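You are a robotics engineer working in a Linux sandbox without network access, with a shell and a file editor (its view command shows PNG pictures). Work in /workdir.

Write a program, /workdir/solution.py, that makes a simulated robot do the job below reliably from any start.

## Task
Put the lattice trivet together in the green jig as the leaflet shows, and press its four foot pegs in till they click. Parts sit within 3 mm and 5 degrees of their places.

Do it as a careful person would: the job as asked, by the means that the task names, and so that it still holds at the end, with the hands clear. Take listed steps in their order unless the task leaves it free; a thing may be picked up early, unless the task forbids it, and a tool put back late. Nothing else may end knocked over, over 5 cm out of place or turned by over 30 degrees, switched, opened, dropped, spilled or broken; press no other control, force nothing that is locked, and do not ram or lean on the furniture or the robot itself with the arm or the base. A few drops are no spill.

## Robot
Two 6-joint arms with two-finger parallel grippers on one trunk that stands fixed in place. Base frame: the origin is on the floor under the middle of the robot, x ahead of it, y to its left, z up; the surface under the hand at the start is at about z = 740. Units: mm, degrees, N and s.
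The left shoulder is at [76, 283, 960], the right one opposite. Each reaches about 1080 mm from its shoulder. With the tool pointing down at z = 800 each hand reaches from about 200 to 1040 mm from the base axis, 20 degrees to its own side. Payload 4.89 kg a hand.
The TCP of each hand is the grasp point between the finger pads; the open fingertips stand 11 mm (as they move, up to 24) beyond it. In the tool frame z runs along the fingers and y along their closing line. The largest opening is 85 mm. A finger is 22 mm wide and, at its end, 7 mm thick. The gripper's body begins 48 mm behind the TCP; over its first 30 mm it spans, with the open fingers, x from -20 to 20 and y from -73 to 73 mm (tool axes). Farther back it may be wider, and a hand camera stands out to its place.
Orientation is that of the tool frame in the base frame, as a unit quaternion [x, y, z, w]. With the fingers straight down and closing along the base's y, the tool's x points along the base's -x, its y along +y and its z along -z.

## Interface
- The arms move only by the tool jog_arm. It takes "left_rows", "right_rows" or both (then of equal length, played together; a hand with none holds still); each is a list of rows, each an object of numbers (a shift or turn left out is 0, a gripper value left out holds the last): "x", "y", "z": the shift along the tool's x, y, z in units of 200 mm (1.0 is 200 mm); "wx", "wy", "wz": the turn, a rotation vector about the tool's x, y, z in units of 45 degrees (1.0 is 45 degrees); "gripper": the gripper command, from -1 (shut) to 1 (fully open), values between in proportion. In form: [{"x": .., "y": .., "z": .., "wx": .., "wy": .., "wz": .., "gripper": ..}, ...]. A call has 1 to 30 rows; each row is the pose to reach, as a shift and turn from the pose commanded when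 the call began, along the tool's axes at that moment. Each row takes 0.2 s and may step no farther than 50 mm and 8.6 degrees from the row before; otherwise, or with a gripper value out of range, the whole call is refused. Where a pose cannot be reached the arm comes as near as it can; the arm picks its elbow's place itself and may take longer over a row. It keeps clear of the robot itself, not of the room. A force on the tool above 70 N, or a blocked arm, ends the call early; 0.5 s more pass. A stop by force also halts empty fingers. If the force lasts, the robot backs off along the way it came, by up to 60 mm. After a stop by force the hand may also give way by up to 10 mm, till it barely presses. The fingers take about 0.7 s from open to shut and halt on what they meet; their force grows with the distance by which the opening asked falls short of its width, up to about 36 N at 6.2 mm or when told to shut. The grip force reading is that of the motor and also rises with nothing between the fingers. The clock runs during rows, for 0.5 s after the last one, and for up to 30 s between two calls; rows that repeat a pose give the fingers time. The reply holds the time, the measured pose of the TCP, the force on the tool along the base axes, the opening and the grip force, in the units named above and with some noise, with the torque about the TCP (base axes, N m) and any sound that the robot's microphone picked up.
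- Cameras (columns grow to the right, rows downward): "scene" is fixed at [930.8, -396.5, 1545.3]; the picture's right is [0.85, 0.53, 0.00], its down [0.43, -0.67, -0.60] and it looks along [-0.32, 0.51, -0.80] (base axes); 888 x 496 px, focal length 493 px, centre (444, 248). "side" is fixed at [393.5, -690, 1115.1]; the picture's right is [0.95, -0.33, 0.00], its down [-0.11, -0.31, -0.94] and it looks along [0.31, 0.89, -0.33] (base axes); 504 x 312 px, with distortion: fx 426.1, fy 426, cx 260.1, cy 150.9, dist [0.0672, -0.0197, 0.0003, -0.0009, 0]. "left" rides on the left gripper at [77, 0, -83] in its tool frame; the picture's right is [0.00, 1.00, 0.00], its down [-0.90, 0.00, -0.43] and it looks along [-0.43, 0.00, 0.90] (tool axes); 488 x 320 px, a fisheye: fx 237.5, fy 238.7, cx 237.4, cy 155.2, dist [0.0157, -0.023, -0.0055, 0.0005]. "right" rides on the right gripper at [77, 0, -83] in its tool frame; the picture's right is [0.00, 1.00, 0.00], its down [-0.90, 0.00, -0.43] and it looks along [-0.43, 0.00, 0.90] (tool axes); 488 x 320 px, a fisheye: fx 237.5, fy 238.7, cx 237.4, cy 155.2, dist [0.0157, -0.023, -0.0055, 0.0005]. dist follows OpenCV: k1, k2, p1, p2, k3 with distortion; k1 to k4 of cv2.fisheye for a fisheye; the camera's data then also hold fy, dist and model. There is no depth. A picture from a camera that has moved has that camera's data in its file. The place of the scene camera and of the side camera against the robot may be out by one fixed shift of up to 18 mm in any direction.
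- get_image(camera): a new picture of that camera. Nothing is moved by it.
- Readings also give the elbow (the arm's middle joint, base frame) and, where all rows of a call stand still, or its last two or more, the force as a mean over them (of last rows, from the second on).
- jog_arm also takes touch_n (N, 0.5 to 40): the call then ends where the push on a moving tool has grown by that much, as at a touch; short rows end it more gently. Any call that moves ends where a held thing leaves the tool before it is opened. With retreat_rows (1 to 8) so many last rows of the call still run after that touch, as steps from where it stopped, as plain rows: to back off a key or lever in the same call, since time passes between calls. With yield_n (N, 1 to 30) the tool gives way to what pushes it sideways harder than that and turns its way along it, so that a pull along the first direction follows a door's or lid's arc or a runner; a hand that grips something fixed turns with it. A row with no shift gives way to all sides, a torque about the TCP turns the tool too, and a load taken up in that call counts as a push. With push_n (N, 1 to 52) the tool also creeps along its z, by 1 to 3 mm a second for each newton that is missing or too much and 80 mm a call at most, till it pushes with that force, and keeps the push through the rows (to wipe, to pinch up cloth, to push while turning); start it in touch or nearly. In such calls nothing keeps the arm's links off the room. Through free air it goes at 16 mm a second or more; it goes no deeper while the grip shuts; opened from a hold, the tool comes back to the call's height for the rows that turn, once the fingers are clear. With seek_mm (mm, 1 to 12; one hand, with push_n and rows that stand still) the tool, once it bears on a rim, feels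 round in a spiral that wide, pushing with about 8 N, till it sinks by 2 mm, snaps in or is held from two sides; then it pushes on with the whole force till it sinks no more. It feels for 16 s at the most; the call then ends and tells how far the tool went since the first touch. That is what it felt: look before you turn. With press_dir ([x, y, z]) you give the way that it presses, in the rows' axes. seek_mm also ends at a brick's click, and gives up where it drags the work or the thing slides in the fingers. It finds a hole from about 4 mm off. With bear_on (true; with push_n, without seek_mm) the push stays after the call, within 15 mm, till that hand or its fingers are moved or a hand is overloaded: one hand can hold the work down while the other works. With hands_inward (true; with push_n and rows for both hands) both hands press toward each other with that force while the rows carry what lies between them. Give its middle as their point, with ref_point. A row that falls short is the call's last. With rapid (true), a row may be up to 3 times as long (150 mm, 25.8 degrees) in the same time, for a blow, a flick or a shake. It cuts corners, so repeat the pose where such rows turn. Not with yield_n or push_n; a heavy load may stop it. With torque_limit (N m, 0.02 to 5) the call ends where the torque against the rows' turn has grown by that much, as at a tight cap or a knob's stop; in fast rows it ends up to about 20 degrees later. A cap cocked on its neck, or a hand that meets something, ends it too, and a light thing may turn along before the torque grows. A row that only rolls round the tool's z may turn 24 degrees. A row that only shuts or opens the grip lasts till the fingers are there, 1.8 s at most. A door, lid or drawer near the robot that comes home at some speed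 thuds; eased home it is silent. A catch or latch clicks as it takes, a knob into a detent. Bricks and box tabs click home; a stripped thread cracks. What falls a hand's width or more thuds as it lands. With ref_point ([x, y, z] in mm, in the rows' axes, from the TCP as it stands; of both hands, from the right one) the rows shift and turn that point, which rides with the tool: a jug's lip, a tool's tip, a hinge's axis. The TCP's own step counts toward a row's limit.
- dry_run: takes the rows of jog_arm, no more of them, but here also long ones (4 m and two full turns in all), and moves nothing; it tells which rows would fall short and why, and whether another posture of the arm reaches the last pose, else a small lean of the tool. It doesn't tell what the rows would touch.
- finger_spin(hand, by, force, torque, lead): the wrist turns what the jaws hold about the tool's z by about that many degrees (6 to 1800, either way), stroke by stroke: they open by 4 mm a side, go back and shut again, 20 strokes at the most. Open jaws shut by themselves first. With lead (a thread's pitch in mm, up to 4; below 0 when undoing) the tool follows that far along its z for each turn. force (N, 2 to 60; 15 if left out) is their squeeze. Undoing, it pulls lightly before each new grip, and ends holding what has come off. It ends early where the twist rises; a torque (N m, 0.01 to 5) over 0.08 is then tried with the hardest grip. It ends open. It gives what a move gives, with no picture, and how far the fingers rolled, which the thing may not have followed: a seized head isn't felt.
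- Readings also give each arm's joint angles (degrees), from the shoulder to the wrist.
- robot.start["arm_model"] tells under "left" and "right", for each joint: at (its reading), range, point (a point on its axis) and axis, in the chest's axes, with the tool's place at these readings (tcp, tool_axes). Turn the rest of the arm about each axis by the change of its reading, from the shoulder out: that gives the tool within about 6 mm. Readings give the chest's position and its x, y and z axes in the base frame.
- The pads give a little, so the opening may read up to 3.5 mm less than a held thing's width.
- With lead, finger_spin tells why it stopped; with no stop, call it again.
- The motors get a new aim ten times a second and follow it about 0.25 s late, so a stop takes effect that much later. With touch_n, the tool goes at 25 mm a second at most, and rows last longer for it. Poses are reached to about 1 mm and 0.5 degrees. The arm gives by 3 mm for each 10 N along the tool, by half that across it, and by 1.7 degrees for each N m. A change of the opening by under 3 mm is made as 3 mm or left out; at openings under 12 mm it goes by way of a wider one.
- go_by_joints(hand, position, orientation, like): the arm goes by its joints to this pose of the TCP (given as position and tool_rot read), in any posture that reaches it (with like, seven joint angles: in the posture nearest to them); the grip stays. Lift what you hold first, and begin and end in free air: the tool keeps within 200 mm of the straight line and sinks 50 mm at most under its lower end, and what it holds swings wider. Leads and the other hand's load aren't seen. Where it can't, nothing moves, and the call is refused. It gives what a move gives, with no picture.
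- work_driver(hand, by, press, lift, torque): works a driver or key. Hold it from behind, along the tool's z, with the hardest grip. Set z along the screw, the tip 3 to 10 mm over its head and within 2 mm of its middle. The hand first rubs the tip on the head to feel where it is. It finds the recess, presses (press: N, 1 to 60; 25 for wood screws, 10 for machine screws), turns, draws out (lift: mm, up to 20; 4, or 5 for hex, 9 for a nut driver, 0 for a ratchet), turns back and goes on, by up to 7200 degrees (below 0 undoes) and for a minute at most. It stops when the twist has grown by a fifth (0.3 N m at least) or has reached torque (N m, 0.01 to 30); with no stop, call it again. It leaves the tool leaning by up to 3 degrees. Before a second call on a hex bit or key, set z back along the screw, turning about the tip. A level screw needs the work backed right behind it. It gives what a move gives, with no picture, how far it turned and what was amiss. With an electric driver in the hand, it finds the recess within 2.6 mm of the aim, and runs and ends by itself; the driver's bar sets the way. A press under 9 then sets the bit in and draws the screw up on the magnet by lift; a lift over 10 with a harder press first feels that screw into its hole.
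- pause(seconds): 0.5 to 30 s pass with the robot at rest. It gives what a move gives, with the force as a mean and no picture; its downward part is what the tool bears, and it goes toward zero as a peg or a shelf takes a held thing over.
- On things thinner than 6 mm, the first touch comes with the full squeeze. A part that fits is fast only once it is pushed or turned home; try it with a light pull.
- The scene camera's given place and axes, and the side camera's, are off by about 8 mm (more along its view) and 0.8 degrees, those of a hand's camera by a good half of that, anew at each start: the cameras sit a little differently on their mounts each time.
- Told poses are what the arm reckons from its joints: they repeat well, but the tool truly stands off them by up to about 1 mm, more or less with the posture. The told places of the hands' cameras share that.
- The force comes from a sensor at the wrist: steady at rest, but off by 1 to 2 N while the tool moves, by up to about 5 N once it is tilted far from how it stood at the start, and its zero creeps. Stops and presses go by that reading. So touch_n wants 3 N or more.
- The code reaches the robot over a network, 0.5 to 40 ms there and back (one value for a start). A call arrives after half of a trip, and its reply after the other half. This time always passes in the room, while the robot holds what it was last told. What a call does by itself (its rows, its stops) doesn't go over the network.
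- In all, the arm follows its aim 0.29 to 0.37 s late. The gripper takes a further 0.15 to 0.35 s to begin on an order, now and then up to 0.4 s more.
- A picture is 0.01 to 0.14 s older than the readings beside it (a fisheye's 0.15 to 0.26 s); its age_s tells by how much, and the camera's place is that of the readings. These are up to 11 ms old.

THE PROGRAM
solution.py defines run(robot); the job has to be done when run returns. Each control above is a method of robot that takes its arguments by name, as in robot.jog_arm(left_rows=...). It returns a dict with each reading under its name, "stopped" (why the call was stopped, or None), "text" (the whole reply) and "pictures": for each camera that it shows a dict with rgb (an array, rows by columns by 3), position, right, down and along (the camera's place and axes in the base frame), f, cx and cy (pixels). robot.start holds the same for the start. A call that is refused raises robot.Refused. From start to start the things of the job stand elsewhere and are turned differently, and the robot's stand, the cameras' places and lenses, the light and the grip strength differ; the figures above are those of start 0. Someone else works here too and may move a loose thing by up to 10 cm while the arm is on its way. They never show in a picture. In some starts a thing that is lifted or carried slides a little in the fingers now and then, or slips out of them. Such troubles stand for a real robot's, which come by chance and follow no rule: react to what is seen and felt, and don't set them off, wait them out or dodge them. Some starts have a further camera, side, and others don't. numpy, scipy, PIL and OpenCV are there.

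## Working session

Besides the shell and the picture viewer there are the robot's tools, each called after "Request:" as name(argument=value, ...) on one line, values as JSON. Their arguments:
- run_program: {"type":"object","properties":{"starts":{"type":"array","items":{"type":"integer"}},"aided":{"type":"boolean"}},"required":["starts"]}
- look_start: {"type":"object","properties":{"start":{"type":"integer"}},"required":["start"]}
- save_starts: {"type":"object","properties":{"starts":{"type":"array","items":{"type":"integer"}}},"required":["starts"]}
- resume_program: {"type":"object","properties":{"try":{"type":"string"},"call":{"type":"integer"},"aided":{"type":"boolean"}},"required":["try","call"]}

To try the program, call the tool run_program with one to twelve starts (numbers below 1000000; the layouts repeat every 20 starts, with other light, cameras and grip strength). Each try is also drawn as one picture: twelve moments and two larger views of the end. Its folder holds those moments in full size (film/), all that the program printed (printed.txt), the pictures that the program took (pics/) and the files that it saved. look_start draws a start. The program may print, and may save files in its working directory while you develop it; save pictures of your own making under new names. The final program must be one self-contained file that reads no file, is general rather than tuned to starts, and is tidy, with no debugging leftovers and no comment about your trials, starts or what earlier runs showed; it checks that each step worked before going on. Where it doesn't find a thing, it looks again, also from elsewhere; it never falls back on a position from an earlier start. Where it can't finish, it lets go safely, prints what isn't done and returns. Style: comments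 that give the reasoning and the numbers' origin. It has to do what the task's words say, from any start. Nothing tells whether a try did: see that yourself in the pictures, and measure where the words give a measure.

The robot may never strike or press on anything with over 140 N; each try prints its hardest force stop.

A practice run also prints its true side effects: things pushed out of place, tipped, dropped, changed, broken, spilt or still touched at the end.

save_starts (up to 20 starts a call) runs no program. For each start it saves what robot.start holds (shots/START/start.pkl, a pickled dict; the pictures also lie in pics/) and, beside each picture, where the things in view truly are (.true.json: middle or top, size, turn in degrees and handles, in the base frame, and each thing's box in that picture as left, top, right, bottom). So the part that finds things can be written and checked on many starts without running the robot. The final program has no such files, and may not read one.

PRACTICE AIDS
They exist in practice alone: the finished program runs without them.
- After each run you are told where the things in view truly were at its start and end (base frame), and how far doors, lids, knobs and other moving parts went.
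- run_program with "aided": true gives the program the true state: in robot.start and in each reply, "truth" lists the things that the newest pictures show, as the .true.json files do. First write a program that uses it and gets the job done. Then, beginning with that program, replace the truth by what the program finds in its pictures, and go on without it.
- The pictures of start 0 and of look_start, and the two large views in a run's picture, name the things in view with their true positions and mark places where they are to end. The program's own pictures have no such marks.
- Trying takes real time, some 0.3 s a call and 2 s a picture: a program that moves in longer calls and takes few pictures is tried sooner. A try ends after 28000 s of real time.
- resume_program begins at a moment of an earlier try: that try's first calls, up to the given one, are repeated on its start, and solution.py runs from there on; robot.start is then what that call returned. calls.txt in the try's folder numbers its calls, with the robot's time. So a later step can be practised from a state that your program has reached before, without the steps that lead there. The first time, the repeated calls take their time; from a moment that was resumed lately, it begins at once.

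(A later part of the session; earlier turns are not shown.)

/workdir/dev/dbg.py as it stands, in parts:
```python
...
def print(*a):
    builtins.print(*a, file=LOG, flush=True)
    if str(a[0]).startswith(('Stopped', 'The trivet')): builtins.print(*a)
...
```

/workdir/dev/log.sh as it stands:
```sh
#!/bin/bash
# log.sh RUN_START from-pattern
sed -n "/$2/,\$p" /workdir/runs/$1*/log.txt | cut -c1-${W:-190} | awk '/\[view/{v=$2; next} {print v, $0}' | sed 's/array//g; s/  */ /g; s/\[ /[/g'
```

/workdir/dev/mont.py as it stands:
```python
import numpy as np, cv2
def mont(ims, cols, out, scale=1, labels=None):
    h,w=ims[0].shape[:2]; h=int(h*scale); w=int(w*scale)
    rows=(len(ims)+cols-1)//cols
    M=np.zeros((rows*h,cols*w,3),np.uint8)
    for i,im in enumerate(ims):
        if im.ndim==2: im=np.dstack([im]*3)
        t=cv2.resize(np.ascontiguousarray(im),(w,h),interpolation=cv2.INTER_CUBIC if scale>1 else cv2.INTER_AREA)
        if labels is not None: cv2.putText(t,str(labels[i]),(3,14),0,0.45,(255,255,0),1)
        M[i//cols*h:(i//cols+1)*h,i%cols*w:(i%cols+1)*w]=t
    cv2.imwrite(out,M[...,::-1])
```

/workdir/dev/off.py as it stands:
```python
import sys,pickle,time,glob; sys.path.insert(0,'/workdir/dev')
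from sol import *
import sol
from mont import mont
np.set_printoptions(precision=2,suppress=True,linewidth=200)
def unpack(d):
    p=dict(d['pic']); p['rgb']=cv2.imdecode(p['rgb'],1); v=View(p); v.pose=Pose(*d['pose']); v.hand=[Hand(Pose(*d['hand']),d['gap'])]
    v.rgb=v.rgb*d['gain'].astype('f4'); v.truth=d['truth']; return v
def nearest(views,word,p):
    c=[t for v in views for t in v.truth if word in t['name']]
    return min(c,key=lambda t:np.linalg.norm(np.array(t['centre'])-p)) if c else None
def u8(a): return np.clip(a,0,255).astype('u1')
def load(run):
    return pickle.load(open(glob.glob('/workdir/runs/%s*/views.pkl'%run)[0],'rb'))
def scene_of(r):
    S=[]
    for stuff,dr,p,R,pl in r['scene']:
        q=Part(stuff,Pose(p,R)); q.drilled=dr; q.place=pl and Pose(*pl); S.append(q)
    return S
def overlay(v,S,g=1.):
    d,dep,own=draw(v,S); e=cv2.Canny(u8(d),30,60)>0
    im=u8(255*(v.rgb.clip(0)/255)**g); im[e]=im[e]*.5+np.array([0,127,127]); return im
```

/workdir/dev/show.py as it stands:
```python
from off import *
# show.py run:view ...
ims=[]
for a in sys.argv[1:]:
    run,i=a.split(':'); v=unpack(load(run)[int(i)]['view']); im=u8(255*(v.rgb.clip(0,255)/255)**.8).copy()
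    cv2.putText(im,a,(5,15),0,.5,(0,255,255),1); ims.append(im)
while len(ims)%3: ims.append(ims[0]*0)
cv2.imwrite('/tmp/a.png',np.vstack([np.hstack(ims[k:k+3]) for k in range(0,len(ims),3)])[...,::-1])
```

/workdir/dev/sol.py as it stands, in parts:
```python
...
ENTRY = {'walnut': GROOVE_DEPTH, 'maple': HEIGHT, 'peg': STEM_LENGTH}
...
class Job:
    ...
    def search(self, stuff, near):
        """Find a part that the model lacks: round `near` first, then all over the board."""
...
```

Request:
run_program(starts=[110,111,112,113,114,115,116,117,118,119], aided=true)

```text
start 110: the program ran to its end; ended at 802 s after 413 calls; force stops 0; side effects: none; picture: runs/016_start110/film.png
truly, at the start (base frame, mm): drilled walnut slat middle [696.0, 215.0, 769.0], turned -88.0 degrees; drilled maple slat middle [752.0, -275.0, 769.0], turned -92.0 degrees; plain walnut slat middle [640.0, 215.0, 769.0], turned -89.0 degrees; plain maple slat middle [808.0, -275.0, 769.0], turned -91.0 degrees; plain walnut slat middle [808.0, 215.0, 769.0], turned -91.0 degrees; plain maple slat middle [696.0, -275.0, 769.0], turned -89.0 degrees; drilled walnut slat middle [752.0, 215.0, 769.0], turned -92.0 degrees; drilled maple slat middle [640.0, -275.0, 769.0], turned -88.0 degrees; foot peg middle [858.0, 45.0, 774.0], turned -90.0 degrees; foot peg middle [858.0, -5.0, 774.0], turned -90.0 degrees; foot peg middle [858.0, -55.0, 774.0], turned -90.0 degrees; foot peg middle [858.0, -105.0, 774.0], turned -90.0 degrees; trivet jig middle [703.0, -30.0, 766.0], turned -90.0 degrees; trivet kit board middle [745.0, -30.0, 757.0], turned -90.0 degrees
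truly, at the end (base frame, mm): drilled walnut slat middle [635.0, -30.0, 778.0], turned -90.0 degrees; drilled maple slat middle [704.0, 39.0, 777.0], turned -180.0 degrees; plain walnut slat middle [681.0, -30.0, 777.0], turned -90.0 degrees; plain maple slat middle [704.0, -53.0, 777.0], turned -180.0 degrees; plain walnut slat middle [727.0, -30.0, 777.0], turned -90.0 degrees; plain maple slat middle [704.0, -7.0, 777.0], turned 0.0 degrees; drilled walnut slat middle [773.0, -30.0, 778.0], turned -90.0 degrees; drilled maple slat middle [704.0, -99.0, 777.0], turned 0.0 degrees; foot peg middle [773.0, 39.0, 785.0], turned -90.0 degrees; foot peg middle [634.0, 39.0, 785.0], turned -34.0 degrees; foot peg middle [635.0, -99.0, 785.0], turned -91.0 degrees; foot peg middle [773.0, -99.0, 785.0], turned -91.0 degrees; oak drawer pull middle [455.0, -740.0, 754.0], turned 87.0 degrees; walnut candle block middle [535.0, -750.0, 754.0], turned 98.0 degrees
The trivet is together and its four pegs are home.

start 111: the program ran to its end; ended at 4779 s after 1921 calls; force stops 0; side effects: none; picture: runs/016_start111/film.png
truly, at the start (base frame, mm): drilled walnut slat middle [746.0, 365.0, 769.0], turned -88.0 degrees; drilled maple slat middle [802.0, -125.0, 769.0], turned -92.0 degrees; plain walnut slat middle [690.0, 365.0, 769.0], turned -89.0 degrees; plain maple slat middle [858.0, -125.0, 769.0], turned -91.0 degrees; plain walnut slat middle [858.0, 365.0, 769.0], turned -91.0 degrees; plain maple slat middle [746.0, -125.0, 769.0], turned -89.0 degrees; drilled walnut slat middle [802.0, 365.0, 769.0], turned -92.0 degrees; drilled maple slat middle [690.0, -125.0, 769.0], turned -88.0 degrees; foot peg middle [908.0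, 195.0, 774.0], turned -90.0 degrees; foot peg middle [908.0, 145.0, 774.0], turned -90.0 degrees; foot peg middle [908.0, 95.0, 774.0], turned -90.0 degrees; foot peg middle [908.0, 45.0, 774.0], turned -90.0 degrees; trivet jig middle [753.0, 120.0, 766.0], turned -90.0 degrees
truly, at the end (base frame, mm): drilled walnut slat middle [685.0, 120.0, 777.0], turned -90.0 degrees; drilled maple slat middle [799.0, -122.0, 769.0], turned -89.0 degrees; plain walnut slat middle [731.0, 120.0, 777.0], turned -90.0 degrees; plain maple slat middle [819.0, -80.0, 787.0], turned -130.0 degrees; plain walnut slat middle [777.0, 120.0, 777.0], turned -90.0 degrees; plain maple slat middle [755.0, 143.0, 777.0], turned -180.0 degrees; drilled walnut slat middle [823.0, 120.0, 777.0], turned -90.0 degrees; drilled maple slat middle [690.0, -125.0, 769.0], turned -88.0 degrees; foot peg middle [908.0, 195.0, 774.0], turned -90.0 degrees; foot peg middle [908.0, 145.0, 774.0], turned -90.0 degrees; foot peg middle [908.0, 95.0, 774.0], turned -90.0 degrees; foot peg middle [908.0, 45.0, 774.0], turned -90.0 degrees; oak drawer pull middle [505.0, -590.0, 754.0], turned 87.0 degrees; walnut candle block middle [585.0, -600.0, 754.0], turned 98.0 degrees; beech door wedge middle [670.0, -590.0, 754.0], turned 94.0 degrees
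Stopped: a maple part was not found

start 112: the program ran to its end; ended at 1555 s after 663 calls; force stops 0; side effects: none; picture: runs/016_start112/film.png
truly, at the start (base frame, mm): drilled walnut slat middle [746.0, 365.0, 769.0], turned -88.0 degrees; drilled maple slat middle [802.0, -125.0, 769.0], turned -92.0 degrees; plain walnut slat middle [690.0, 365.0, 769.0], turned -89.0 degrees; plain maple slat middle [858.0, -125.0, 769.0], turned -91.0 degrees; plain walnut slat middle [858.0, 365.0, 769.0], turned -91.0 degrees; plain maple slat middle [746.0, -125.0, 769.0], turned -89.0 degrees; drilled walnut slat middle [802.0, 365.0, 769.0], turned -92.0 degrees; drilled maple slat middle [690.0, -125.0, 769.0], turned -88.0 degrees; foot peg middle [908.0, 195.0, 774.0], turned -90.0 degrees; foot peg middle [908.0, 145.0, 774.0], turned -90.0 degrees; foot peg middle [908.0, 95.0, 774.0], turned -90.0 degrees; foot peg middle [908.0, 45.0, 774.0], turned -90.0 degrees; trivet jig middle [753.0, 120.0, 766.0], turned -90.0 degrees
truly, at the end (base frame, mm): drilled walnut slat middle [685.0, 119.0, 778.0], turned -90.0 degrees; drilled maple slat middle [754.0, 188.0, 777.0], turned -180.0 degrees; plain walnut slat middle [731.0, 119.0, 777.0], turned -90.0 degrees; plain maple slat middle [754.0, 96.0, 777.0], turned -180.0 degrees; plain walnut slat middle [777.0, 119.0, 777.0], turned -90.0 degrees; plain maple slat middle [754.0, 142.0, 777.0], turned -180.0 degrees; drilled walnut slat middle [823.0, 119.0, 778.0], turned -90.0 degrees; drilled maple slat middle [754.0, 50.0, 777.0], turned 0.0 degrees; foot peg middle [823.0, 189.0, 785.0], turned -91.0 degrees; foot peg middle [685.0, 188.0, 785.0], turned -91.0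 degrees; foot peg middle [685.0, 50.0, 785.0], turned -90.0 degrees; foot peg middle [823.0, 50.0, 785.0], turned -89.0 degrees; oak drawer pull middle [505.0, -590.0, 754.0], turned 87.0 degrees; walnut candle block middle [585.0, -600.0, 754.0], turned 98.0 degrees; beech door wedge middle [670.0, -590.0, 754.0], turned 94.0 degrees
The trivet is together and its four pegs are home.

start 113: the program ran to its end; ended at 935 s after 417 calls; force stops 0; side effects: none; picture: runs/016_start113/film.png
truly, at the start (base frame, mm): drilled walnut slat middle [746.0, 365.0, 769.0], turned -88.0 degrees; drilled maple slat middle [802.0, -125.0, 769.0], turned -92.0 degrees; plain walnut slat middle [690.0, 365.0, 769.0], turned -89.0 degrees; plain maple slat middle [858.0, -125.0, 769.0], turned -91.0 degrees; plain walnut slat middle [858.0, 365.0, 769.0], turned -91.0 degrees; plain maple slat middle [746.0, -125.0, 769.0], turned -89.0 degrees; drilled walnut slat middle [802.0, 365.0, 769.0], turned -92.0 degrees; drilled maple slat middle [690.0, -125.0, 769.0], turned -88.0 degrees; foot peg middle [908.0, 195.0, 774.0], turned -90.0 degrees; foot peg middle [908.0, 145.0, 774.0], turned -90.0 degrees; foot peg middle [908.0, 95.0, 774.0], turned -90.0 degrees; foot peg middle [908.0, 45.0, 774.0], turned -90.0 degrees; trivet jig middle [753.0, 120.0, 766.0], turned -90.0 degrees; trivet kit board middle [795.0, 120.0, 757.0], turned -90.0 degrees
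truly, at the end (base frame, mm): drilled walnut slat middle [685.0, 120.0, 777.0], turned -90.0 degrees; drilled maple slat middle [802.0, -125.0, 769.0], turned -92.0 degrees; plain walnut slat middle [731.0, 120.0, 777.0], turned -90.0 degrees; plain maple slat middle [876.0, -178.0, 769.0], turned -122.0 degrees; plain walnut slat middle [777.0, 119.0, 777.0], turned -90.0 degrees; plain maple slat middle [754.0, 143.0, 777.0], turned 180.0 degrees; drilled walnut slat middle [823.0, 120.0, 777.0], turned -90.0 degrees; drilled maple slat middle [690.0, -125.0, 769.0], turned -88.0 degrees; foot peg middle [908.0, 195.0, 774.0], turned -90.0 degrees; foot peg middle [908.0, 145.0, 774.0], turned -90.0 degrees; foot peg middle [908.0, 95.0, 774.0], turned -90.0 degrees; foot peg middle [908.0, 45.0, 774.0], turned -90.0 degrees; oak drawer pull middle [505.0, -590.0, 754.0], turned 87.0 degrees; walnut candle block middle [585.0, -600.0, 754.0], turned 98.0 degrees; beech door wedge middle [670.0, -590.0, 754.0], turned 94.0 degrees
Stopped: too many tries failed

start 114: the program ran to its end; ended at 1078 s after 524 calls; force stops 0; side effects: none; picture: runs/016_start114/film.png
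truly, at the start (base frame, mm): drilled walnut slat middle [646.0, 215.0, 769.0], turned -88.0 degrees; drilled maple slat middle [702.0, -275.0, 769.0], turned -92.0 degrees; plain walnut slat middle [590.0, 215.0, 769.0], turned -89.0 degrees; plain maple slat middle [758.0, -275.0, 769.0], turned -91.0 degrees; plain walnut slat middle [758.0, 215.0, 769.0], turned -91.0 degrees; plain maple slat middle [646.0, -275.0, 769.0], turned -89.0 degrees; drilled walnut slat middle [702.0, 215.0, 769.0], turned -92.0 degrees; drilled maple slat middle [590.0, -275.0, 769.0], turned -88.0 degrees; foot peg middle [808.0, 45.0, 774.0], turned -90.0 degrees; foot peg middle [808.0, -5.0, 774.0], turned -90.0 degrees; foot peg middle [808.0, -55.0, 774.0], turned -90.0 degrees; foot peg middle [808.0, -105.0, 774.0], turned -90.0 degrees; trivet jig middle [653.0, -30.0, 766.0], turned -90.0 degrees; trivet kit board middle [695.0, -30.0, 757.0], turned -90.0 degrees
truly, at the end (base frame, mm): drilled walnut slat middle [585.0, -30.0, 778.0], turned -90.0 degrees; drilled maple slat middle [654.0, 39.0, 777.0], turned -180.0 degrees; plain walnut slat middle [631.0, -30.0, 777.0], turned -90.0 degrees; plain maple slat middle [654.0, -53.0, 777.0], turned 180.0 degrees; plain walnut slat middle [677.0, -30.0, 777.0], turned -90.0 degrees; plain maple slat middle [654.0, -7.0, 777.0], turned 0.0 degrees; drilled walnut slat middle [723.0, -30.0, 778.0], turned -90.0 degrees; drilled maple slat middle [655.0, -99.0, 777.0], turned 0.0 degrees; foot peg middle [723.0, 39.0, 785.0], turned -90.0 degrees; foot peg middle [585.0, 39.0, 785.0], turned -98.0 degrees; foot peg middle [585.0, -99.0, 785.0], turned -90.0 degrees; foot peg middle [723.0, -99.0, 785.0], turned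 -90.0 degrees; oak drawer pull middle [405.0, -740.0, 754.0], turned 87.0 degrees; walnut candle block middle [485.0, -750.0, 754.0], turned 98.0 degrees; beech door wedge middle [570.0, -740.0, 754.0], turned 94.0 degrees
The trivet is together and its four pegs are home.

start 115: the program ran to its end; ended at 1119 s after 529 calls; force stops 0; side effects: none; picture: runs/016_start115/film.png
truly, at the start (base frame, mm): drilled walnut slat middle [596.0, 265.0, 769.0], turned -88.0 degrees; drilled maple slat middle [652.0, -225.0, 769.0], turned -92.0 degrees; plain walnut slat middle [540.0, 265.0, 769.0], turned -89.0 degrees; plain maple slat middle [708.0, -225.0, 769.0], turned -91.0 degrees; plain walnut slat middle [708.0, 265.0, 769.0], turned -91.0 degrees; plain maple slat middle [596.0, -225.0, 769.0], turned -89.0 degrees; drilled walnut slat middle [652.0, 265.0, 769.0], turned -92.0 degrees; drilled maple slat middle [540.0, -225.0, 769.0], turned -88.0 degrees; foot peg middle [758.0, 95.0, 774.0], turned -90.0 degrees; foot peg middle [758.0, 45.0, 774.0], turned -90.0 degrees; foot peg middle [758.0, -5.0, 774.0], turned -90.0 degrees; foot peg middle [758.0, -55.0, 774.0], turned -90.0 degrees; trivet jig middle [603.0, 20.0, 766.0], turned -90.0 degrees; trivet kit board middle [645.0, 20.0, 757.0], turned -90.0 degrees
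truly, at the end (base frame, mm): drilled walnut slat middle [535.0, 17.0, 778.0], turned -90.0 degrees; drilled maple slat middle [604.0, 86.0, 777.0], turned -180.0 degrees; plain walnut slat middle [581.0, 17.0, 777.0], turned 90.0 degrees; plain maple slat middle [604.0, -6.0, 777.0], turned 180.0 degrees; plain walnut slat middle [627.0, 17.0, 777.0], turned -90.0 degrees; plain maple slat middle [604.0, 40.0, 777.0], turned -180.0 degrees; drilled walnut slat middle [673.0, 17.0, 778.0], turned -90.0 degrees; drilled maple slat middle [604.0, -52.0, 777.0], turned 0.0 degrees; foot peg middle [673.0, 86.0, 785.0], turned -90.0 degrees; foot peg middle [535.0, -52.0, 785.0], turned -90.0 degrees; foot peg middle [673.0, -52.0, 785.0], turned -89.0 degrees; foot peg middle [535.0, 86.0, 785.0], turned 125.0 degrees; walnut candle block middle [435.0, -700.0, 754.0], turned 98.0 degrees; oak drawer pull middle [355.0, -690.0, 754.0], turned 87.0 degrees; beech door wedge middle [520.0, -690.0, 754.0], turned 94.0 degrees
The trivet is together and its four pegs are home.

start 116: the program ran to its end; ended at 1272 s after 575 calls; force stops 0; side effects: none; picture: runs/016_start116/film.png
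truly, at the start (base frame, mm): drilled walnut slat middle [646.0, 265.0, 769.0], turned -88.0 degrees; drilled maple slat middle [702.0, -225.0, 769.0], turned -92.0 degrees; plain walnut slat middle [590.0, 265.0, 769.0], turned -89.0 degrees; plain maple slat middle [758.0, -225.0, 769.0], turned -91.0 degrees; plain walnut slat middle [758.0, 265.0, 769.0], turned -91.0 degrees; plain maple slat middle [646.0, -225.0, 769.0], turned -89.0 degrees; drilled walnut slat middle [702.0, 265.0, 769.0], turned -92.0 degrees; drilled maple slat middle [590.0, -225.0, 769.0], turned -88.0 degrees; foot peg middle [808.0, 95.0, 774.0], turned -90.0 degrees; foot peg middle [808.0, 45.0, 774.0], turned -90.0 degrees; foot peg middle [808.0, -5.0, 774.0], turned -90.0 degrees; foot peg middle [808.0, -55.0, 774.0], turned -90.0 degrees; trivet jig middle [653.0, 20.0, 766.0], turned -90.0 degrees; trivet kit board middle [695.0, 20.0, 757.0], turned -90.0 degrees
truly, at the end (base frame, mm): drilled walnut slat middle [585.0, 20.0, 778.0], turned -90.0 degrees; drilled maple slat middle [654.0, 89.0, 777.0], turned -180.0 degrees; plain walnut slat middle [631.0, 20.0, 777.0], turned 90.0 degrees; plain maple slat middle [654.0, -3.0, 777.0], turned 180.0 degrees; plain walnut slat middle [677.0, 20.0, 777.0], turned -90.0 degrees; plain maple slat middle [654.0, 43.0, 777.0], turned 0.0 degrees; drilled walnut slat middle [723.0, 20.0, 778.0], turned -90.0 degrees; drilled maple slat middle [654.0, -49.0, 777.0], turned 0.0 degrees; foot peg middle [724.0, 89.0, 785.0], turned -91.0 degrees; foot peg middle [585.0, -49.0, 785.0], turned -91.0 degrees; foot peg middle [585.0, 89.0, 785.0], turned -90.0 degrees; foot peg middle [723.0, -49.0, 785.0], turned -90.0 degrees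; oak drawer pull middle [405.0, -690.0, 754.0], turned 87.0 degrees; walnut candle block middle [485.0, -700.0, 754.0], turned 98.0 degrees; beech door wedge middle [570.0, -690.0, 754.0], turned 94.0 degrees
The trivet is together and its four pegs are home.

start 117: the program ran to its end; ended at 1119 s after 522 calls; force stops 0; side effects: none; picture: runs/016_start117/film.png
truly, at the start (base frame, mm): drilled walnut slat middle [646.0, 315.0, 769.0], turned -88.0 degrees; drilled maple slat middle [702.0, -175.0, 769.0], turned -92.0 degrees; plain walnut slat middle [590.0, 315.0, 769.0], turned -89.0 degrees; plain maple slat middle [758.0, -175.0, 769.0], turned -91.0 degrees; plain walnut slat middle [758.0, 315.0, 769.0], turned -91.0 degrees; plain maple slat middle [646.0, -175.0, 769.0], turned -89.0 degrees; drilled walnut slat middle [702.0, 315.0, 769.0], turned -92.0 degrees; drilled maple slat middle [590.0, -175.0, 769.0], turned -88.0 degrees; foot peg middle [808.0, 145.0, 774.0], turned -90.0 degrees; foot peg middle [808.0, 95.0, 774.0], turned -90.0 degrees; foot peg middle [808.0, 45.0, 774.0], turned -90.0 degrees; foot peg middle [808.0, -5.0, 774.0], turned -90.0 degrees; trivet jig middle [653.0, 70.0, 766.0], turned -90.0 degrees; trivet kit board middle [695.0, 70.0, 757.0], turned -90.0 degrees
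truly, at the end (base frame, mm): drilled walnut slat middle [585.0, 69.0, 778.0], turned -90.0 degrees; drilled maple slat middle [654.0, 139.0, 777.0], turned -180.0 degrees; plain walnut slat middle [631.0, 69.0, 777.0], turned -90.0 degrees; plain maple slat middle [654.0, 47.0, 777.0], turned -180.0 degrees; plain walnut slat middle [677.0, 70.0, 777.0], turned -90.0 degrees; plain maple slat middle [654.0, 93.0, 777.0], turned -180.0 degrees; drilled walnut slat middle [723.0, 70.0, 778.0], turned -90.0 degrees; drilled maple slat middle [654.0, 1.0, 777.0], turned 0.0 degrees; foot peg middle [723.0, 139.0, 785.0], turned -90.0 degrees; foot peg middle [585.0, 138.0, 785.0], turned -90.0 degrees; foot peg middle [585.0, 0.0, 785.0], turned -90.0 degrees; foot peg middle [723.0, 1.0, 785.0], turned -90.0 degrees; oak drawer pull middle [405.0, -640.0, 754.0], turned 87.0 degrees; walnut candle block middle [485.0, -650.0, 754.0], turned 98.0 degrees; beech door wedge middle [570.0, -640.0, 754.0], turned 94.0 degrees; trivet jig middle [654.0, 70.0, 766.0], turned -90.0 degrees
The trivet is together and its four pegs are home.

start 118: the program ran to its end; ended at 1296 s after 604 calls; force stops 0; side effects: none; picture: runs/016_start118/film.png
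truly, at the start (base frame, mm): drilled walnut slat middle [596.0, 215.0, 769.0], turned -88.0 degrees; drilled maple slat middle [652.0, -275.0, 769.0], turned -92.0 degrees; plain walnut slat middle [540.0, 215.0, 769.0], turned -89.0 degrees; plain maple slat middle [708.0, -275.0, 769.0], turned -91.0 degrees; plain walnut slat middle [708.0, 215.0, 769.0], turned -91.0 degrees; plain maple slat middle [596.0, -275.0, 769.0], turned -89.0 degrees; drilled walnut slat middle [652.0, 215.0, 769.0], turned -92.0 degrees; drilled maple slat middle [540.0, -275.0, 769.0], turned -88.0 degrees; foot peg middle [758.0, 45.0, 774.0], turned -90.0 degrees; foot peg middle [758.0, -5.0, 774.0], turned -90.0 degrees; foot peg middle [758.0, -55.0, 774.0], turned -90.0 degrees; foot peg middle [758.0, -105.0, 774.0], turned -90.0 degrees; trivet jig middle [603.0, -30.0, 766.0], turned -90.0 degrees; trivet kit board middle [645.0, -30.0, 757.0], turned -90.0 degrees; trivet leaflet middle [932.0, -49.0, 873.0], turned -88.0 degrees
truly, at the end (base frame, mm): drilled walnut slat middle [673.0, -30.0, 778.0], turned -90.0 degrees; drilled maple slat middle [604.0, 39.0, 777.0], turned 180.0 degrees; plain walnut slat middle [581.0, -30.0, 777.0], turned -90.0 degrees; plain maple slat middle [604.0, -53.0, 777.0], turned 180.0 degrees; plain walnut slat middle [627.0, -30.0, 777.0], turned -90.0 degrees; plain maple slat middle [604.0, -7.0, 777.0], turned 0.0 degrees; drilled walnut slat middle [535.0, -30.0, 778.0], turned -90.0 degrees; drilled maple slat middle [604.0, -99.0, 777.0], turned 0.0 degrees; foot peg middle [673.0, 39.0, 785.0], turned -90.0 degrees; foot peg middle [535.0, 39.0, 785.0], turned -89.0 degrees; foot peg middle [535.0, -99.0, 785.0], turned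 -90.0 degrees; foot peg middle [673.0, -99.0, 785.0], turned -90.0 degrees; oak drawer pull middle [355.0, -740.0, 754.0], turned 87.0 degrees; walnut candle block middle [435.0, -750.0, 754.0], turned 98.0 degrees; beech door wedge middle [520.0, -740.0, 754.0], turned 94.0 degrees
The trivet is together and its four pegs are home.

start 119: the program ran to its end; ended at 857 s after 416 calls; force stops 0; side effects: none; picture: runs/016_start119/film.png
truly, at the start (base frame, mm): drilled walnut slat middle [646.0, 265.0, 769.0], turned -88.0 degrees; drilled maple slat middle [702.0, -225.0, 769.0], turned -92.0 degrees; plain walnut slat middle [590.0, 265.0, 769.0], turned -89.0 degrees; plain maple slat middle [758.0, -225.0, 769.0], turned -91.0 degrees; plain walnut slat middle [758.0, 265.0, 769.0], turned -91.0 degrees; plain maple slat middle [646.0, -225.0, 769.0], turned -89.0 degrees; drilled walnut slat middle [702.0, 265.0, 769.0], turned -92.0 degrees; drilled maple slat middle [590.0, -225.0, 769.0], turned -88.0 degrees; foot peg middle [808.0, 95.0, 774.0], turned -90.0 degrees; foot peg middle [808.0, 45.0, 774.0], turned -90.0 degrees; foot peg middle [808.0, -5.0, 774.0], turned -90.0 degrees; foot peg middle [808.0, -55.0, 774.0], turned -90.0 degrees; trivet jig middle [653.0, 20.0, 766.0], turned -90.0 degrees; trivet kit board middle [695.0, 20.0, 757.0], turned -90.0 degrees
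truly, at the end (base frame, mm): drilled walnut slat middle [585.0, 19.0, 778.0], turned -90.0 degrees; drilled maple slat middle [654.0, 88.0, 777.0], turned -180.0 degrees; plain walnut slat middle [631.0, 19.0, 777.0], turned -90.0 degrees; plain maple slat middle [654.0, -4.0, 777.0], turned -180.0 degrees; plain walnut slat middle [677.0, 19.0, 777.0], turned -90.0 degrees; plain maple slat middle [654.0, 42.0, 777.0], turned 0.0 degrees; drilled walnut slat middle [723.0, 19.0, 778.0], turned -90.0 degrees; drilled maple slat middle [654.0, -50.0, 777.0], turned 0.0 degrees; foot peg middle [723.0, 88.0, 785.0], turned -89.0 degrees; foot peg middle [585.0, 88.0, 785.0], turned -90.0 degrees; foot peg middle [585.0, -50.0, 785.0], turned -91.0 degrees; foot peg middle [723.0, -50.0, 785.0], turned -89.0 degrees; oak drawer pull middle [405.0, -690.0, 754.0], turned 87.0 degrees; walnut candle block middle [485.0, -700.0, 754.0], turned 98.0 degrees; beech door wedge middle [570.0, -690.0, 754.0], turned 94.0 degrees
The trivet is together and its four pegs are home.
```

```bash
cd /workdir/dev; for s in 111 113; do echo "#### $s"; W=170 ./log.sh 016_start$s "SABOTAGE" | grep -v "jig \[\|route\|touch\|press\|load 1 " | head -48 | tail -n 40; done
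```

```text
#### 111
26] pick 286/2568 left [88. -0. -0.] [0. 0. 22.] 36 moved [-0.1 -0.4 -0. -0. 0. -0. ] 0.71 @[50. 244. -3.] tilt 0 err [0.3 0.3 0.6] tt 0
26] grip 18.0 [0.3 -0. 21.8] force 36.5
28] == plain walnut slat [-23. 0.] time 212.1
29] pick 525/2578 left [91.1 -0. -0. ] [0. 0. 22.] 36 moved [0.1 0.1 -0. 0. -0. 0.1] 0.86 @[-62. 246. -3.] tilt 0 err [0.4 0.5 0.6] tt 0
29] grip 18.0 [-0.2 -0. 21.6] force 36.6
31] == plain walnut slat [23. 0.] time 250.9
32] pick 404/2566 left [89.5 -0. -0. ] [0. 0. 22.] 36 moved [-0. 0.8 -0. 0. -0. -0. ] 0.72 @[106. 245. -3.] tilt 0 err [0.4 0.5 0.6] tt 0
32] grip 18.0 [-0.3 -0. 22.2] force 36.6
32] SABOTAGE plain walnut slat 29 32
32] the plain walnut slat slipped out of the fingers; trying again
36] spots [('0.64', ([23., -0., 12.])), ('0.29', ([-5., -0., 42.])), ('0.12', ([155., -187., 18.])), ('0.10', ([163., -165., 36.]))]
36] identify walnut 0.95 1893/3190 @[23. -0. 5.] tilt 1 err [0.4 0.2 0.3] tt 0 roll -1 0.005352113166465908
36] == plain walnut slat [23. 0.] time 291.0
36] == plain maple slat [0. 23.] time 315.8
37] pick 1239/2352 left [91. 0. -0.] [0. 0. 22.] 36 moved [-0.7 1. -0. -0. 0. 0.2] 1.00 @[-9. -245. -3.] tilt 0 err [0.7 0.6 0. ] tt 0
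37] grip 18.0 [-0.1 -0. 22.3] force 37.0
39] == plain maple slat [0. -23.] time 360.8
40] pick 1098/2346 right [89.1 -0. -0. ] [0. 0. 22.] 36 moved [-1. -0. 0. 0. -0. -0.1] 1.00 @[102. -245. -3.] tilt 0 err [0.2 0.3 0. ] tt 0
40] grip 18.0 [0.4 -0. 20. ] force 36.3
40] SABOTAGE plain maple slat 10 35
40] the plain maple slat slipped out of the fingers; trying again
44] spots [('0.45', ([226., -91., -1.])), ('0.44', ([154., -121., 42.])), ('0.40', ([178., -127., 24.])), ('0.29', ([202., -103., 17.]))]
46] spots [('0.31', ([200., -109., 24.])), ('0.27', ([202., -63., 11.])), ('0.25', ([214., -129., 11.])), ('0.24', ([186., -79., 17.]))]
46] identify maple 0.10 407/2693 @[200. -109. 16.] tilt 12 err [135.9 92.2 2. ] tt 39 roll -12 -0.1114969625952258
49] spots []
52] spots []
53] spots [('0.73', ([178., -120., 30.])), ('0.72', ([208., -134., 5.])), ('0.61', ([242., -118., 42.])), ('0.58', ([162., 22., 42.]))]
56] spots [('0.44', ([228., -38., 5.])), ('0.29', ([247., 60., 36.])), ('0.27', ([208., -90., 24.])), ('0.27', ([226., -180., -7.]))]
59] spots [('0.25', ([240., -42., 24.])), ('0.22', ([232., -0., 11.])), ('0.21', ([196., -76., 24.])), ('0.16', ([188., -52., 24.]))]
62] spots [('0.26', ([231., 28., 5.])), ('0.17', ([219., 98., 24.])), ('0.16', ([206., 24., 18.])), ('0.15', ([207., 66., 24.]))]
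62] identify maple 0.12 1578/3139 @[239. 29. -15.] tilt 14 err [238.8 6.8 -19.6] tt 0 roll -11 -0.03558643260123374
62] identify maple 0.11 498/3093 @[209. -90. 61.] tilt 56 err [144.8 111.6 46.9] tt 39 roll 47 0.027603803098785875
64] spots [('0.42', ([17., -252., 36.])), ('0.41', ([245., 50., 42.])), ('0.34', ([234., -90., 11.])), ('0.30', ([250., -119., 42.]))]
67] spots []
70] spots [('0.25', ([228., 10., -1.])), ('0.18', ([206., 16., 11.])), ('0.18', ([225., 88., -7.])), ('0.17', ([205., 56., 30.]))]
70] identify maple 0.16 1138/3197 @[233. 12. -12.] tilt 17 err [233. -9.6 -16.4] tt 0 roll -17 0.02960570547738718
73] spots [('0.25', ([202., -68., 17.])), ('0.22', ([218., -52., 11.])), ('0.20', ([218., -116., 5.])), ('0.18', ([194., -92., 11.]))]
73] identify maple 0.10 542/3076 @[202. -67. 55.] tilt 53 err [137.7 133.7 40.1] tt 39 roll 50 0.1289612305729611
75] spots [('0.30', ([72., -208., 5.])), ('0.24', ([251., 57., 42.])), ('0.21', ([56., -190., 30.])), ('0.20', ([243., 80., 30.]))]
78] spots []
#### 113
35] pick 1145/2386 left [90.9 -0. -0. ] [0. 0. 22.] 36 moved [-1.1 0.1 0. 0. -0. 0.1] 1.00 @[-8. -244. -5.] tilt 0 err [-0.4 0.8 -1.5] tt 0
35] grip 18.2 [0.2 -0. 21.7] force 32.0
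37] == plain maple slat [0. -23.] time 337.2
38] pick 579/2369 right [89.3 0. -0. ] [0. 0. 22.] 36 moved [-0.1 0.1 -0. 0. 0. 0.1] 0.96 @[104. -245. -6.] tilt 0 err [-0.2 -0.2 -1.5] tt 0
38] grip 18.2 [-1.1 -0. 22. ] force 31.8
38] tumble
38] SABOTAGE plain maple slat 11 35
38] tumbled; trying again
42] spots [('0.52', ([225., -103., -7.])), ('0.46', ([175., -57., 31.])), ('0.40', ([153., -45., 43.])), ('0.35', ([119., -243., 5.]))]
44] spots [('0.32', ([219., -115., -7.])), ('0.28', ([185., -79., 18.])), ('0.25', ([195., -143., 6.]))]
44] identify maple 0.71 1663/3007 @[238. -104. -21.] tilt 56 err [118.3 138.1 -18.4] tt 180 roll 56 0.007299278164919736
44] == plain maple slat [0. -23.] time 397.3
44] drag None
44] the plain maple slat lay where no hand could take it; trying again
47] spots [('0.50', ([225., -90., -7.])), ('0.42', ([206., 4., 25.])), ('0.33', ([228., 52., 0.])), ('0.32', ([180., 4., 43.]))]
47] identify maple 0.55 1675/3211 @[239. -97. -24.] tilt 40 err [116. 200.1 -21.3] tt 180 roll -40 0.010041063921837692
47] == plain maple slat [0. -23.] time 417.8
47] drag None
47] the plain maple slat lay where no hand could take it; trying again
50] spots [('0.50', ([225., -90., -7.])), ('0.42', ([207., 2., 25.])), ('0.34', ([229., 52., 0.])), ('0.32', ([181., 10., 43.]))]
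50] identify maple 0.58 1592/3332 @[238. -97. -24.] tilt 37 err [114.7 200.9 -21.3] tt 180 roll -37 0.020005232453419446
50] == plain maple slat [0. -23.] time 434.5
50] drag None
50] the plain maple slat lay where no hand could take it; trying again
53] spots [('0.52', ([226., -89., -7.])), ('0.42', ([206., 3., 24.])), ('0.34', ([228., 53., -0.])), ('0.33', ([180., 10., 43.]))]
53] identify maple 0.70 1670/2954 @[237. -97. -19.] tilt 53 err [114. 201.2 -16.7] tt 180 roll -53 0.005167857946745537
53] == plain maple slat [0. -23.] time 452.8
53] drag None
53] the plain maple slat lay where no hand could take it; trying again
56] spots [('0.52', ([225., -90., -6.])), ('0.42', ([207., 3., 25.])), ('0.35', ([229., 52., 1.])), ('0.32', ([183., 7., 37.]))]
56] identify maple 0.58 1662/3243 @[238. -97. -23.] tilt 39 err [114.9 200.1 -20.6] tt 180 roll -39 2.5248747462386487e-05
56] == plain maple slat [0. -23.] time 470.0
56] drag None
56] the plain maple slat lay where no hand could take it; trying again
59] spots [('0.49', ([226., -90., -7.])), ('0.41', ([206., 2., 24.])), ('0.33', ([228., 52., -0.])), ('0.31', ([180., 10., 43.]))]
59] identify maple 0.69 1692/2976 @[237. -97. -19.] tilt 52 err [114. 200.7 -16.8] tt 180 roll -52 0.0018802814668761223
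59] == plain maple slat [0. -23.] time 487.1
59] drag None
59] the plain maple slat lay where no hand could take it; trying again
62] spots [('0.52', ([225., -89., -6.])), ('0.41', ([207., 2., 25.])), ('0.35', ([229., 52., 0.])), ('0.32', ([181., 10., 43.]))]
```

```bash
cd /workdir/dev && for s in 110 112 114 115 116 117 118 119; do echo "#### $s"; W=110 ./log.sh 016_start$s "SABOTAGE" | grep "identify\|trying\|hand over\|drag\|^[0-9]*\] the\|seen from" | sed 's/identify//; s/; trying again//; s/ err \[.*\] tt/ tt/; s/\(roll -*[0-9]*\).*/\1/' | grep -v "slipped\|tumbled" ; done
```

```text
#### 110
27]  walnut 0.78 1273/3135 @[-34. 133. 6.] tilt 6 tt 6 roll 1
36]  walnut 0.85 1960/3339 @[26. 0. 7.] tilt 26 tt 26 roll 26
60]  peg 0.93 174/260 @[147. -75. 17.] tilt 1 tt 0 roll 0
77]  peg 0.82 143/305 @[151. 63. 10.] tilt 90 tt 90 roll 90
#### 112
33]  walnut 0.75 1510/3174 @[-27. 84. 10.] tilt 2 tt 0 roll 2
38]  walnut 0.84 1555/3202 @[-23. 69. 9.] tilt 3 tt 3 roll 2
69]  maple 0.82 1182/3460 @[-5. -153. -4.] tilt 89 tt 90 roll -89
71] the drilled maple slat has to be laid down and taken anew
75]  maple 0.80 960/3420 @[-4. -142. -4.] tilt 89 tt 90 roll -89
77] the drilled maple slat has to be laid down and taken anew
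77] hand over right [0.1 -0.1 45. ] [754. 104. 835.] [708. 133. 833.]
81]  maple 0.83 824/3289 @[2. 226. -3.] tilt 0 tt 0 roll 0
89]  maple 0.58 912/3311 @[-67. 149. -6.] tilt 1 tt 90 roll -1
95] the drilled maple slat has slid too far in the fingers
102]  maple 0.88 1719/3182 @[31. -69. 22.] tilt 90 tt 90 roll 90
131]  maple 0.75 2035/3062 @[30. -68. 20.] tilt 57 tt 60 roll 57
133] the drilled maple slat has to be laid down and taken anew
133] hand over left [-0.1 -0.2 -45. ] [769. 135. 835.] [708. 105. 833.]
137]  maple 0.71 1357/3182 @[-62. -255. -5.] tilt 6 tt 0 roll -6
142]  maple 0.75 1431/3160 @[-55. -252. -5.] tilt 7 tt 0 roll 7
#### 114
32]  walnut 0.54 1330/3247 @[-42. 179. 3.] tilt 8 tt 4 roll 7
41]  walnut 0.43 1233/3179 @[37. 191. 0.] tilt 12 tt 3 roll 11
42] the plain walnut slat is not where it was
46]  walnut 0.51 1330/3304 @[36. 191. 1.] tilt 9 tt 3 roll 8
52]  walnut 0.52 1329/3251 @[39. 168. 3.] tilt 9 tt 5 roll 7
58]  walnut 0.66 1390/3081 @[41. 139. 6.] tilt 6 tt 6 roll 1
64]  walnut 0.78 1741/3240 @[40. 73. 10.] tilt 1 tt 0 roll 1
78]  maple 0.76 726/3432 @[38. -137. -4.] tilt 90 tt 90 roll -90
80] the plain maple slat has to be laid down and taken anew
80] hand over right [-0.1 -0.1 45. ] [619. -47. 834.] [699. -18. 832.]
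84]  maple 0.82 593/3286 @[2. 225. -3.] tilt 1 tt 0 roll 1
110]  peg 0.54 99/220 @[59. 122. 3.] tilt 0 tt 0 roll -0
#### 115
24]  walnut 0.81 872/3199 @[55. 185. 4.] tilt 5 tt 4 roll 2
29] the plain walnut slat is not where it was
36]  walnut 0.66 514/3422 @[0. 274. -3.] tilt 1 tt 0 roll 1
44]  walnut 0.38 -1107/3347 @[-209. 67. -23.] tilt 17 tt 18 roll 0
51]  walnut 0.80 545/3197 @[-121. 69. 5.] tilt 18 tt 18 roll -0
63]  maple 0.77 1172/3256 @[-6. -235. -4.] tilt 0 tt 0 roll 0
74]  maple 0.74 1107/3491 @[64. -200. -3.] tilt 1 tt 0 roll 1
79] the drilled maple slat has to be laid down and taken anew
83]  maple 0.75 1040/3299 @[-71. -244. -4.] tilt 1 tt 0 roll -1
94]  peg 0.82 194/307 @[128. -94. -4.] tilt 90 tt 90 roll 90
106] a drilled maple slat does not show in its place
113]  peg 0.73 184/305 @[75. 212. -4.] tilt 89 tt 90 roll 89
#### 116
33]  walnut 0.89 1911/3014 @[-22. 0. 6.] tilt 75 tt 75 roll 75
35] the plain walnut slat has to be laid down and taken anew
35] hand over right [0.2 0.1 45. ] [653. 1. 837.] [607. 33. 832.]
39]  walnut 0.90 1722/3435 @[3. 226. -2.] tilt 1 tt 0 roll 1
40] the plain walnut slat is not where it was
47]  walnut 0.32 378/3321 @[68. 229. -2.] tilt 122 tt 0 roll -122
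51]  walnut 0.81 866/3383 @[66. 241. -2.] tilt 0 tt 0 roll 0
67]  maple 0.75 886/3306 @[-5. -154. 9.] tilt 88 tt 87 roll -88
69] the plain maple slat has to be laid down and taken anew
69] hand over right [0.3 0.1 45. ] [653. 4. 833.] [607. 33. 831.]
73]  maple 0.75 1065/3299 @[3. 225. -3.] tilt 1 tt 0 roll 1
78]  maple 0.76 1258/3373 @[7. 203. -3.] tilt 0 tt 0 roll 0
86]  maple 0.99 2109/2926 @[-0. 27. 11.] tilt 41 tt 41 roll 41
88] the plain maple slat has to be laid down and taken anew
95]  maple 0.51 533/3523 @[-30. 146. -3.] tilt 1 tt 180 roll 1
100]  maple 0.81 1383/3279 @[-35. 132. -3.] tilt 0 tt 0 roll 0
#### 117
24]  walnut 0.47 1491/3229 @[67. 103. 9.] tilt 11 tt 8 roll 7
30]  walnut 0.94 2130/3309 @[69. -0. 5.] tilt 1 tt 0 roll 1
34] sabotage kept hold
38]  walnut 0.76 1466/3099 @[14. 111. 9.] tilt 8 tt 7 roll 2
60]  maple 0.97 1938/3022 @[17. -70. 20.] tilt 59 tt 58 roll -59
62] the plain maple slat has to be laid down and taken anew
62] hand over right [-8.5 15.4 45.7] [637. 51. 838.] [700. 83. 833.]
66]  maple 0.78 698/3307 @[2. 225. -2.] tilt 0 tt 0 roll -0
74]  maple 0.95 1843/2959 @[0. -20. 10.] tilt 34 tt 36 roll 34
76] the plain maple slat has to be laid down and taken anew
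83]  maple 0.91 1519/3308 @[13. -64. 25.] tilt 90 tt 90 roll 90
85] the plain maple slat has to be laid down and taken anew
85] hand over left [-0.1 0. -45. ] [654. 85. 834.] [608. 56. 832.]
89]  maple 0.77 699/3311 @[2. 226. -3.] tilt 0 tt 0 roll 0
#### 118
29]  walnut 0.98 2328/3361 @[-70. 0. 6.] tilt 11 tt 11 roll 11
35]  walnut 0.91 2260/3431 @[-68. 0. 8.] tilt 20 tt 21 roll 20
40] the drilled walnut slat is not where it was
44]  walnut 0.89 1750/3447 @[-1. 300. -2.] tilt 1 tt 0 roll 1
49]  walnut 0.91 1767/3445 @[13. 276. -2.] tilt 1 tt 0 roll 1
54]  walnut 0.85 2063/3332 @[69. 27. 8.] tilt 3 tt 2 roll 2
75]  maple 0.75 1040/3503 @[40. -144. -3.] tilt 0 tt 0 roll -0
127]  maple 0.81 2158/3021 @[6. -69. 19.] tilt 52 tt 51 roll 52
129] the plain maple slat has to be laid down and taken anew
129] hand over left [4.3 7.8 -45.2] [596. -12. 837.] [650. -44. 832.]
133]  maple 0.85 661/3309 @[2. 226. -3.] tilt 1 tt 0 roll 1
#### 119
21]  walnut 0.90 1800/3242 @[-52. 25. 10.] tilt 1 tt 0 roll -1
29]  walnut 0.81 2025/3334 @[69. 1. 7.] tilt 4 tt 2 roll 4
37]  walnut 0.85 1711/3152 @[28. 17. 10.] tilt 1 tt 0 roll 1
42]  walnut 0.92 1904/3162 @[23. -1. 5.] tilt 0 tt 0 roll 0
53]  maple 0.85 1677/3192 @[9. 49. 26.] tilt 1 tt 0 roll 1
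67]  peg 0.83 133/227 @[69. -68. 27.] tilt 4 tt 3 roll -2
```

```bash
cd /workdir/dev && python3 show.py 016_start113:40 016_start113:41 016_start113:42 016_start111:42 016_start111:43 016_start111:44 016_start113:43 016_start113:44 016_start111:53
```

```text
(no output)
```

View /tmp/a.png

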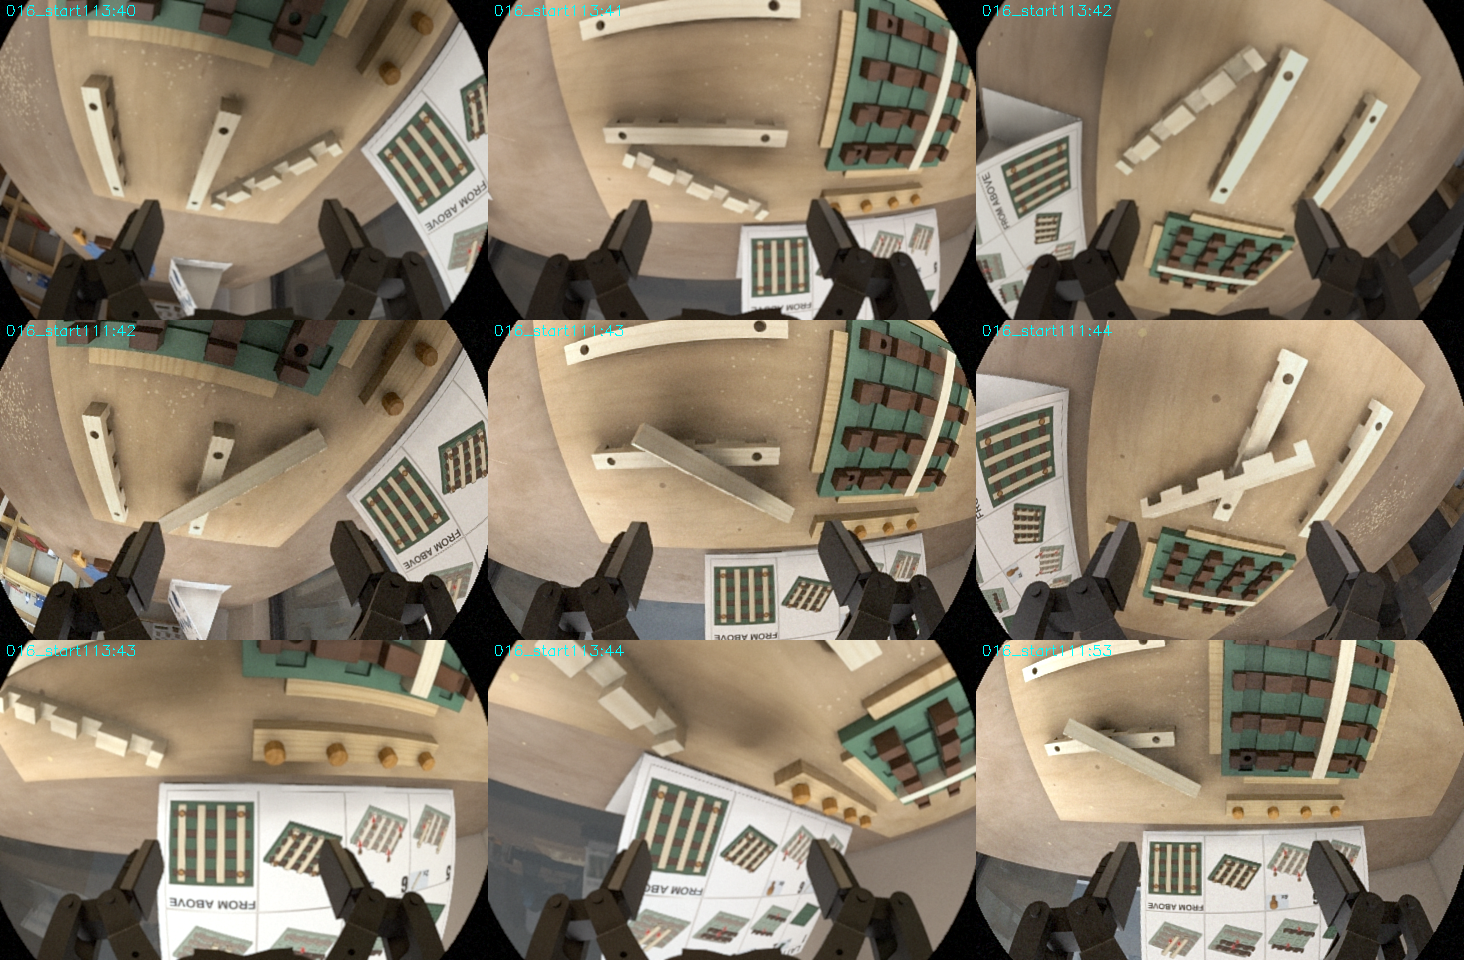

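```bash
cd /workdir/dev && cat > episodes.py <<'EOF'
from off import *
import re,os
E=[]
for d in sorted(glob.glob('/workdir/runs/01[0-9]_start*')+glob.glob('/workdir/runs/02[0-9]_start*')):
    if not os.path.exists(d+'/views.pkl') or not os.path.exists(d+'/log.txt'): continue
    R=pickle.load(open(d+'/views.pkl','rb')); ids=[]; fresh=False; seen=[]
    for line in open(d+'/log.txt'):
        m=re.search(r'\[view (\d+)\]',line)
        if m: ids.append(int(m.group(1))); continue
        if 'trying again' in line: fresh=True; ids=[]
        elif line.startswith('      jig'): ids=[]
        elif line.startswith('    spots') and fresh and ids:
            fresh=False; r=R[ids[0]]
            if not r['view']['truth']: continue
            S=scene_of(r); cnt={s:sum(p.stuff==s for p in S) for s in ENTRY}; stuff=[s for s in ENTRY if cnt[s]<4]
            if len(stuff)!=1 or cnt[stuff[0]]!=3: continue
            stuff=stuff[0]; T={tuple(np.round(t['centre'])):t for i in ids for t in R[i]['view']['truth'] if stuff in t['name'] and ('slat' in t['name'] or 'peg' in t['name'])}
            mine=[p.pose.p-(p.pose.R[:,2]*8.5 if stuff=='peg' else 0) for p in S if p.stuff==stuff]
            T=[t for t in T.values() if min(np.linalg.norm(m-t['centre']) for m in mine)>6]
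            if not T: continue
            t=max(T,key=lambda t:min(np.linalg.norm(m-t['centre']) for m in mine))
            if any(np.linalg.norm(np.subtract(t['centre'],c))<3 and abs(t.get('tilt',0)-k)<8 for c,k in seen): continue
            seen.append((t['centre'],t.get('tilt',0)))
            E.append(dict(name=os.path.basename(d)+':%d'%ids[0],stuff=stuff,truth=t,recs=[R[i] for i in ids]))
pickle.dump(E,open('/tmp/episodes.pkl','wb')); print(len(E),{s:sum(e['stuff']==s for e in E) for s in ENTRY}); print(E[0]['truth'])
EOF
python3 episodes.py
```

```text
194 {'walnut': 70, 'maple': 85, 'peg': 39}
{'name': 'drilled walnut slat', 'centre': [636.0, 317.0, 769.0], 'size': [180.0, 18.0, 20.0], 'yaw': -88.0, 'tilt': 0, 'foot_top_z': [759.0, 779.0]}
```

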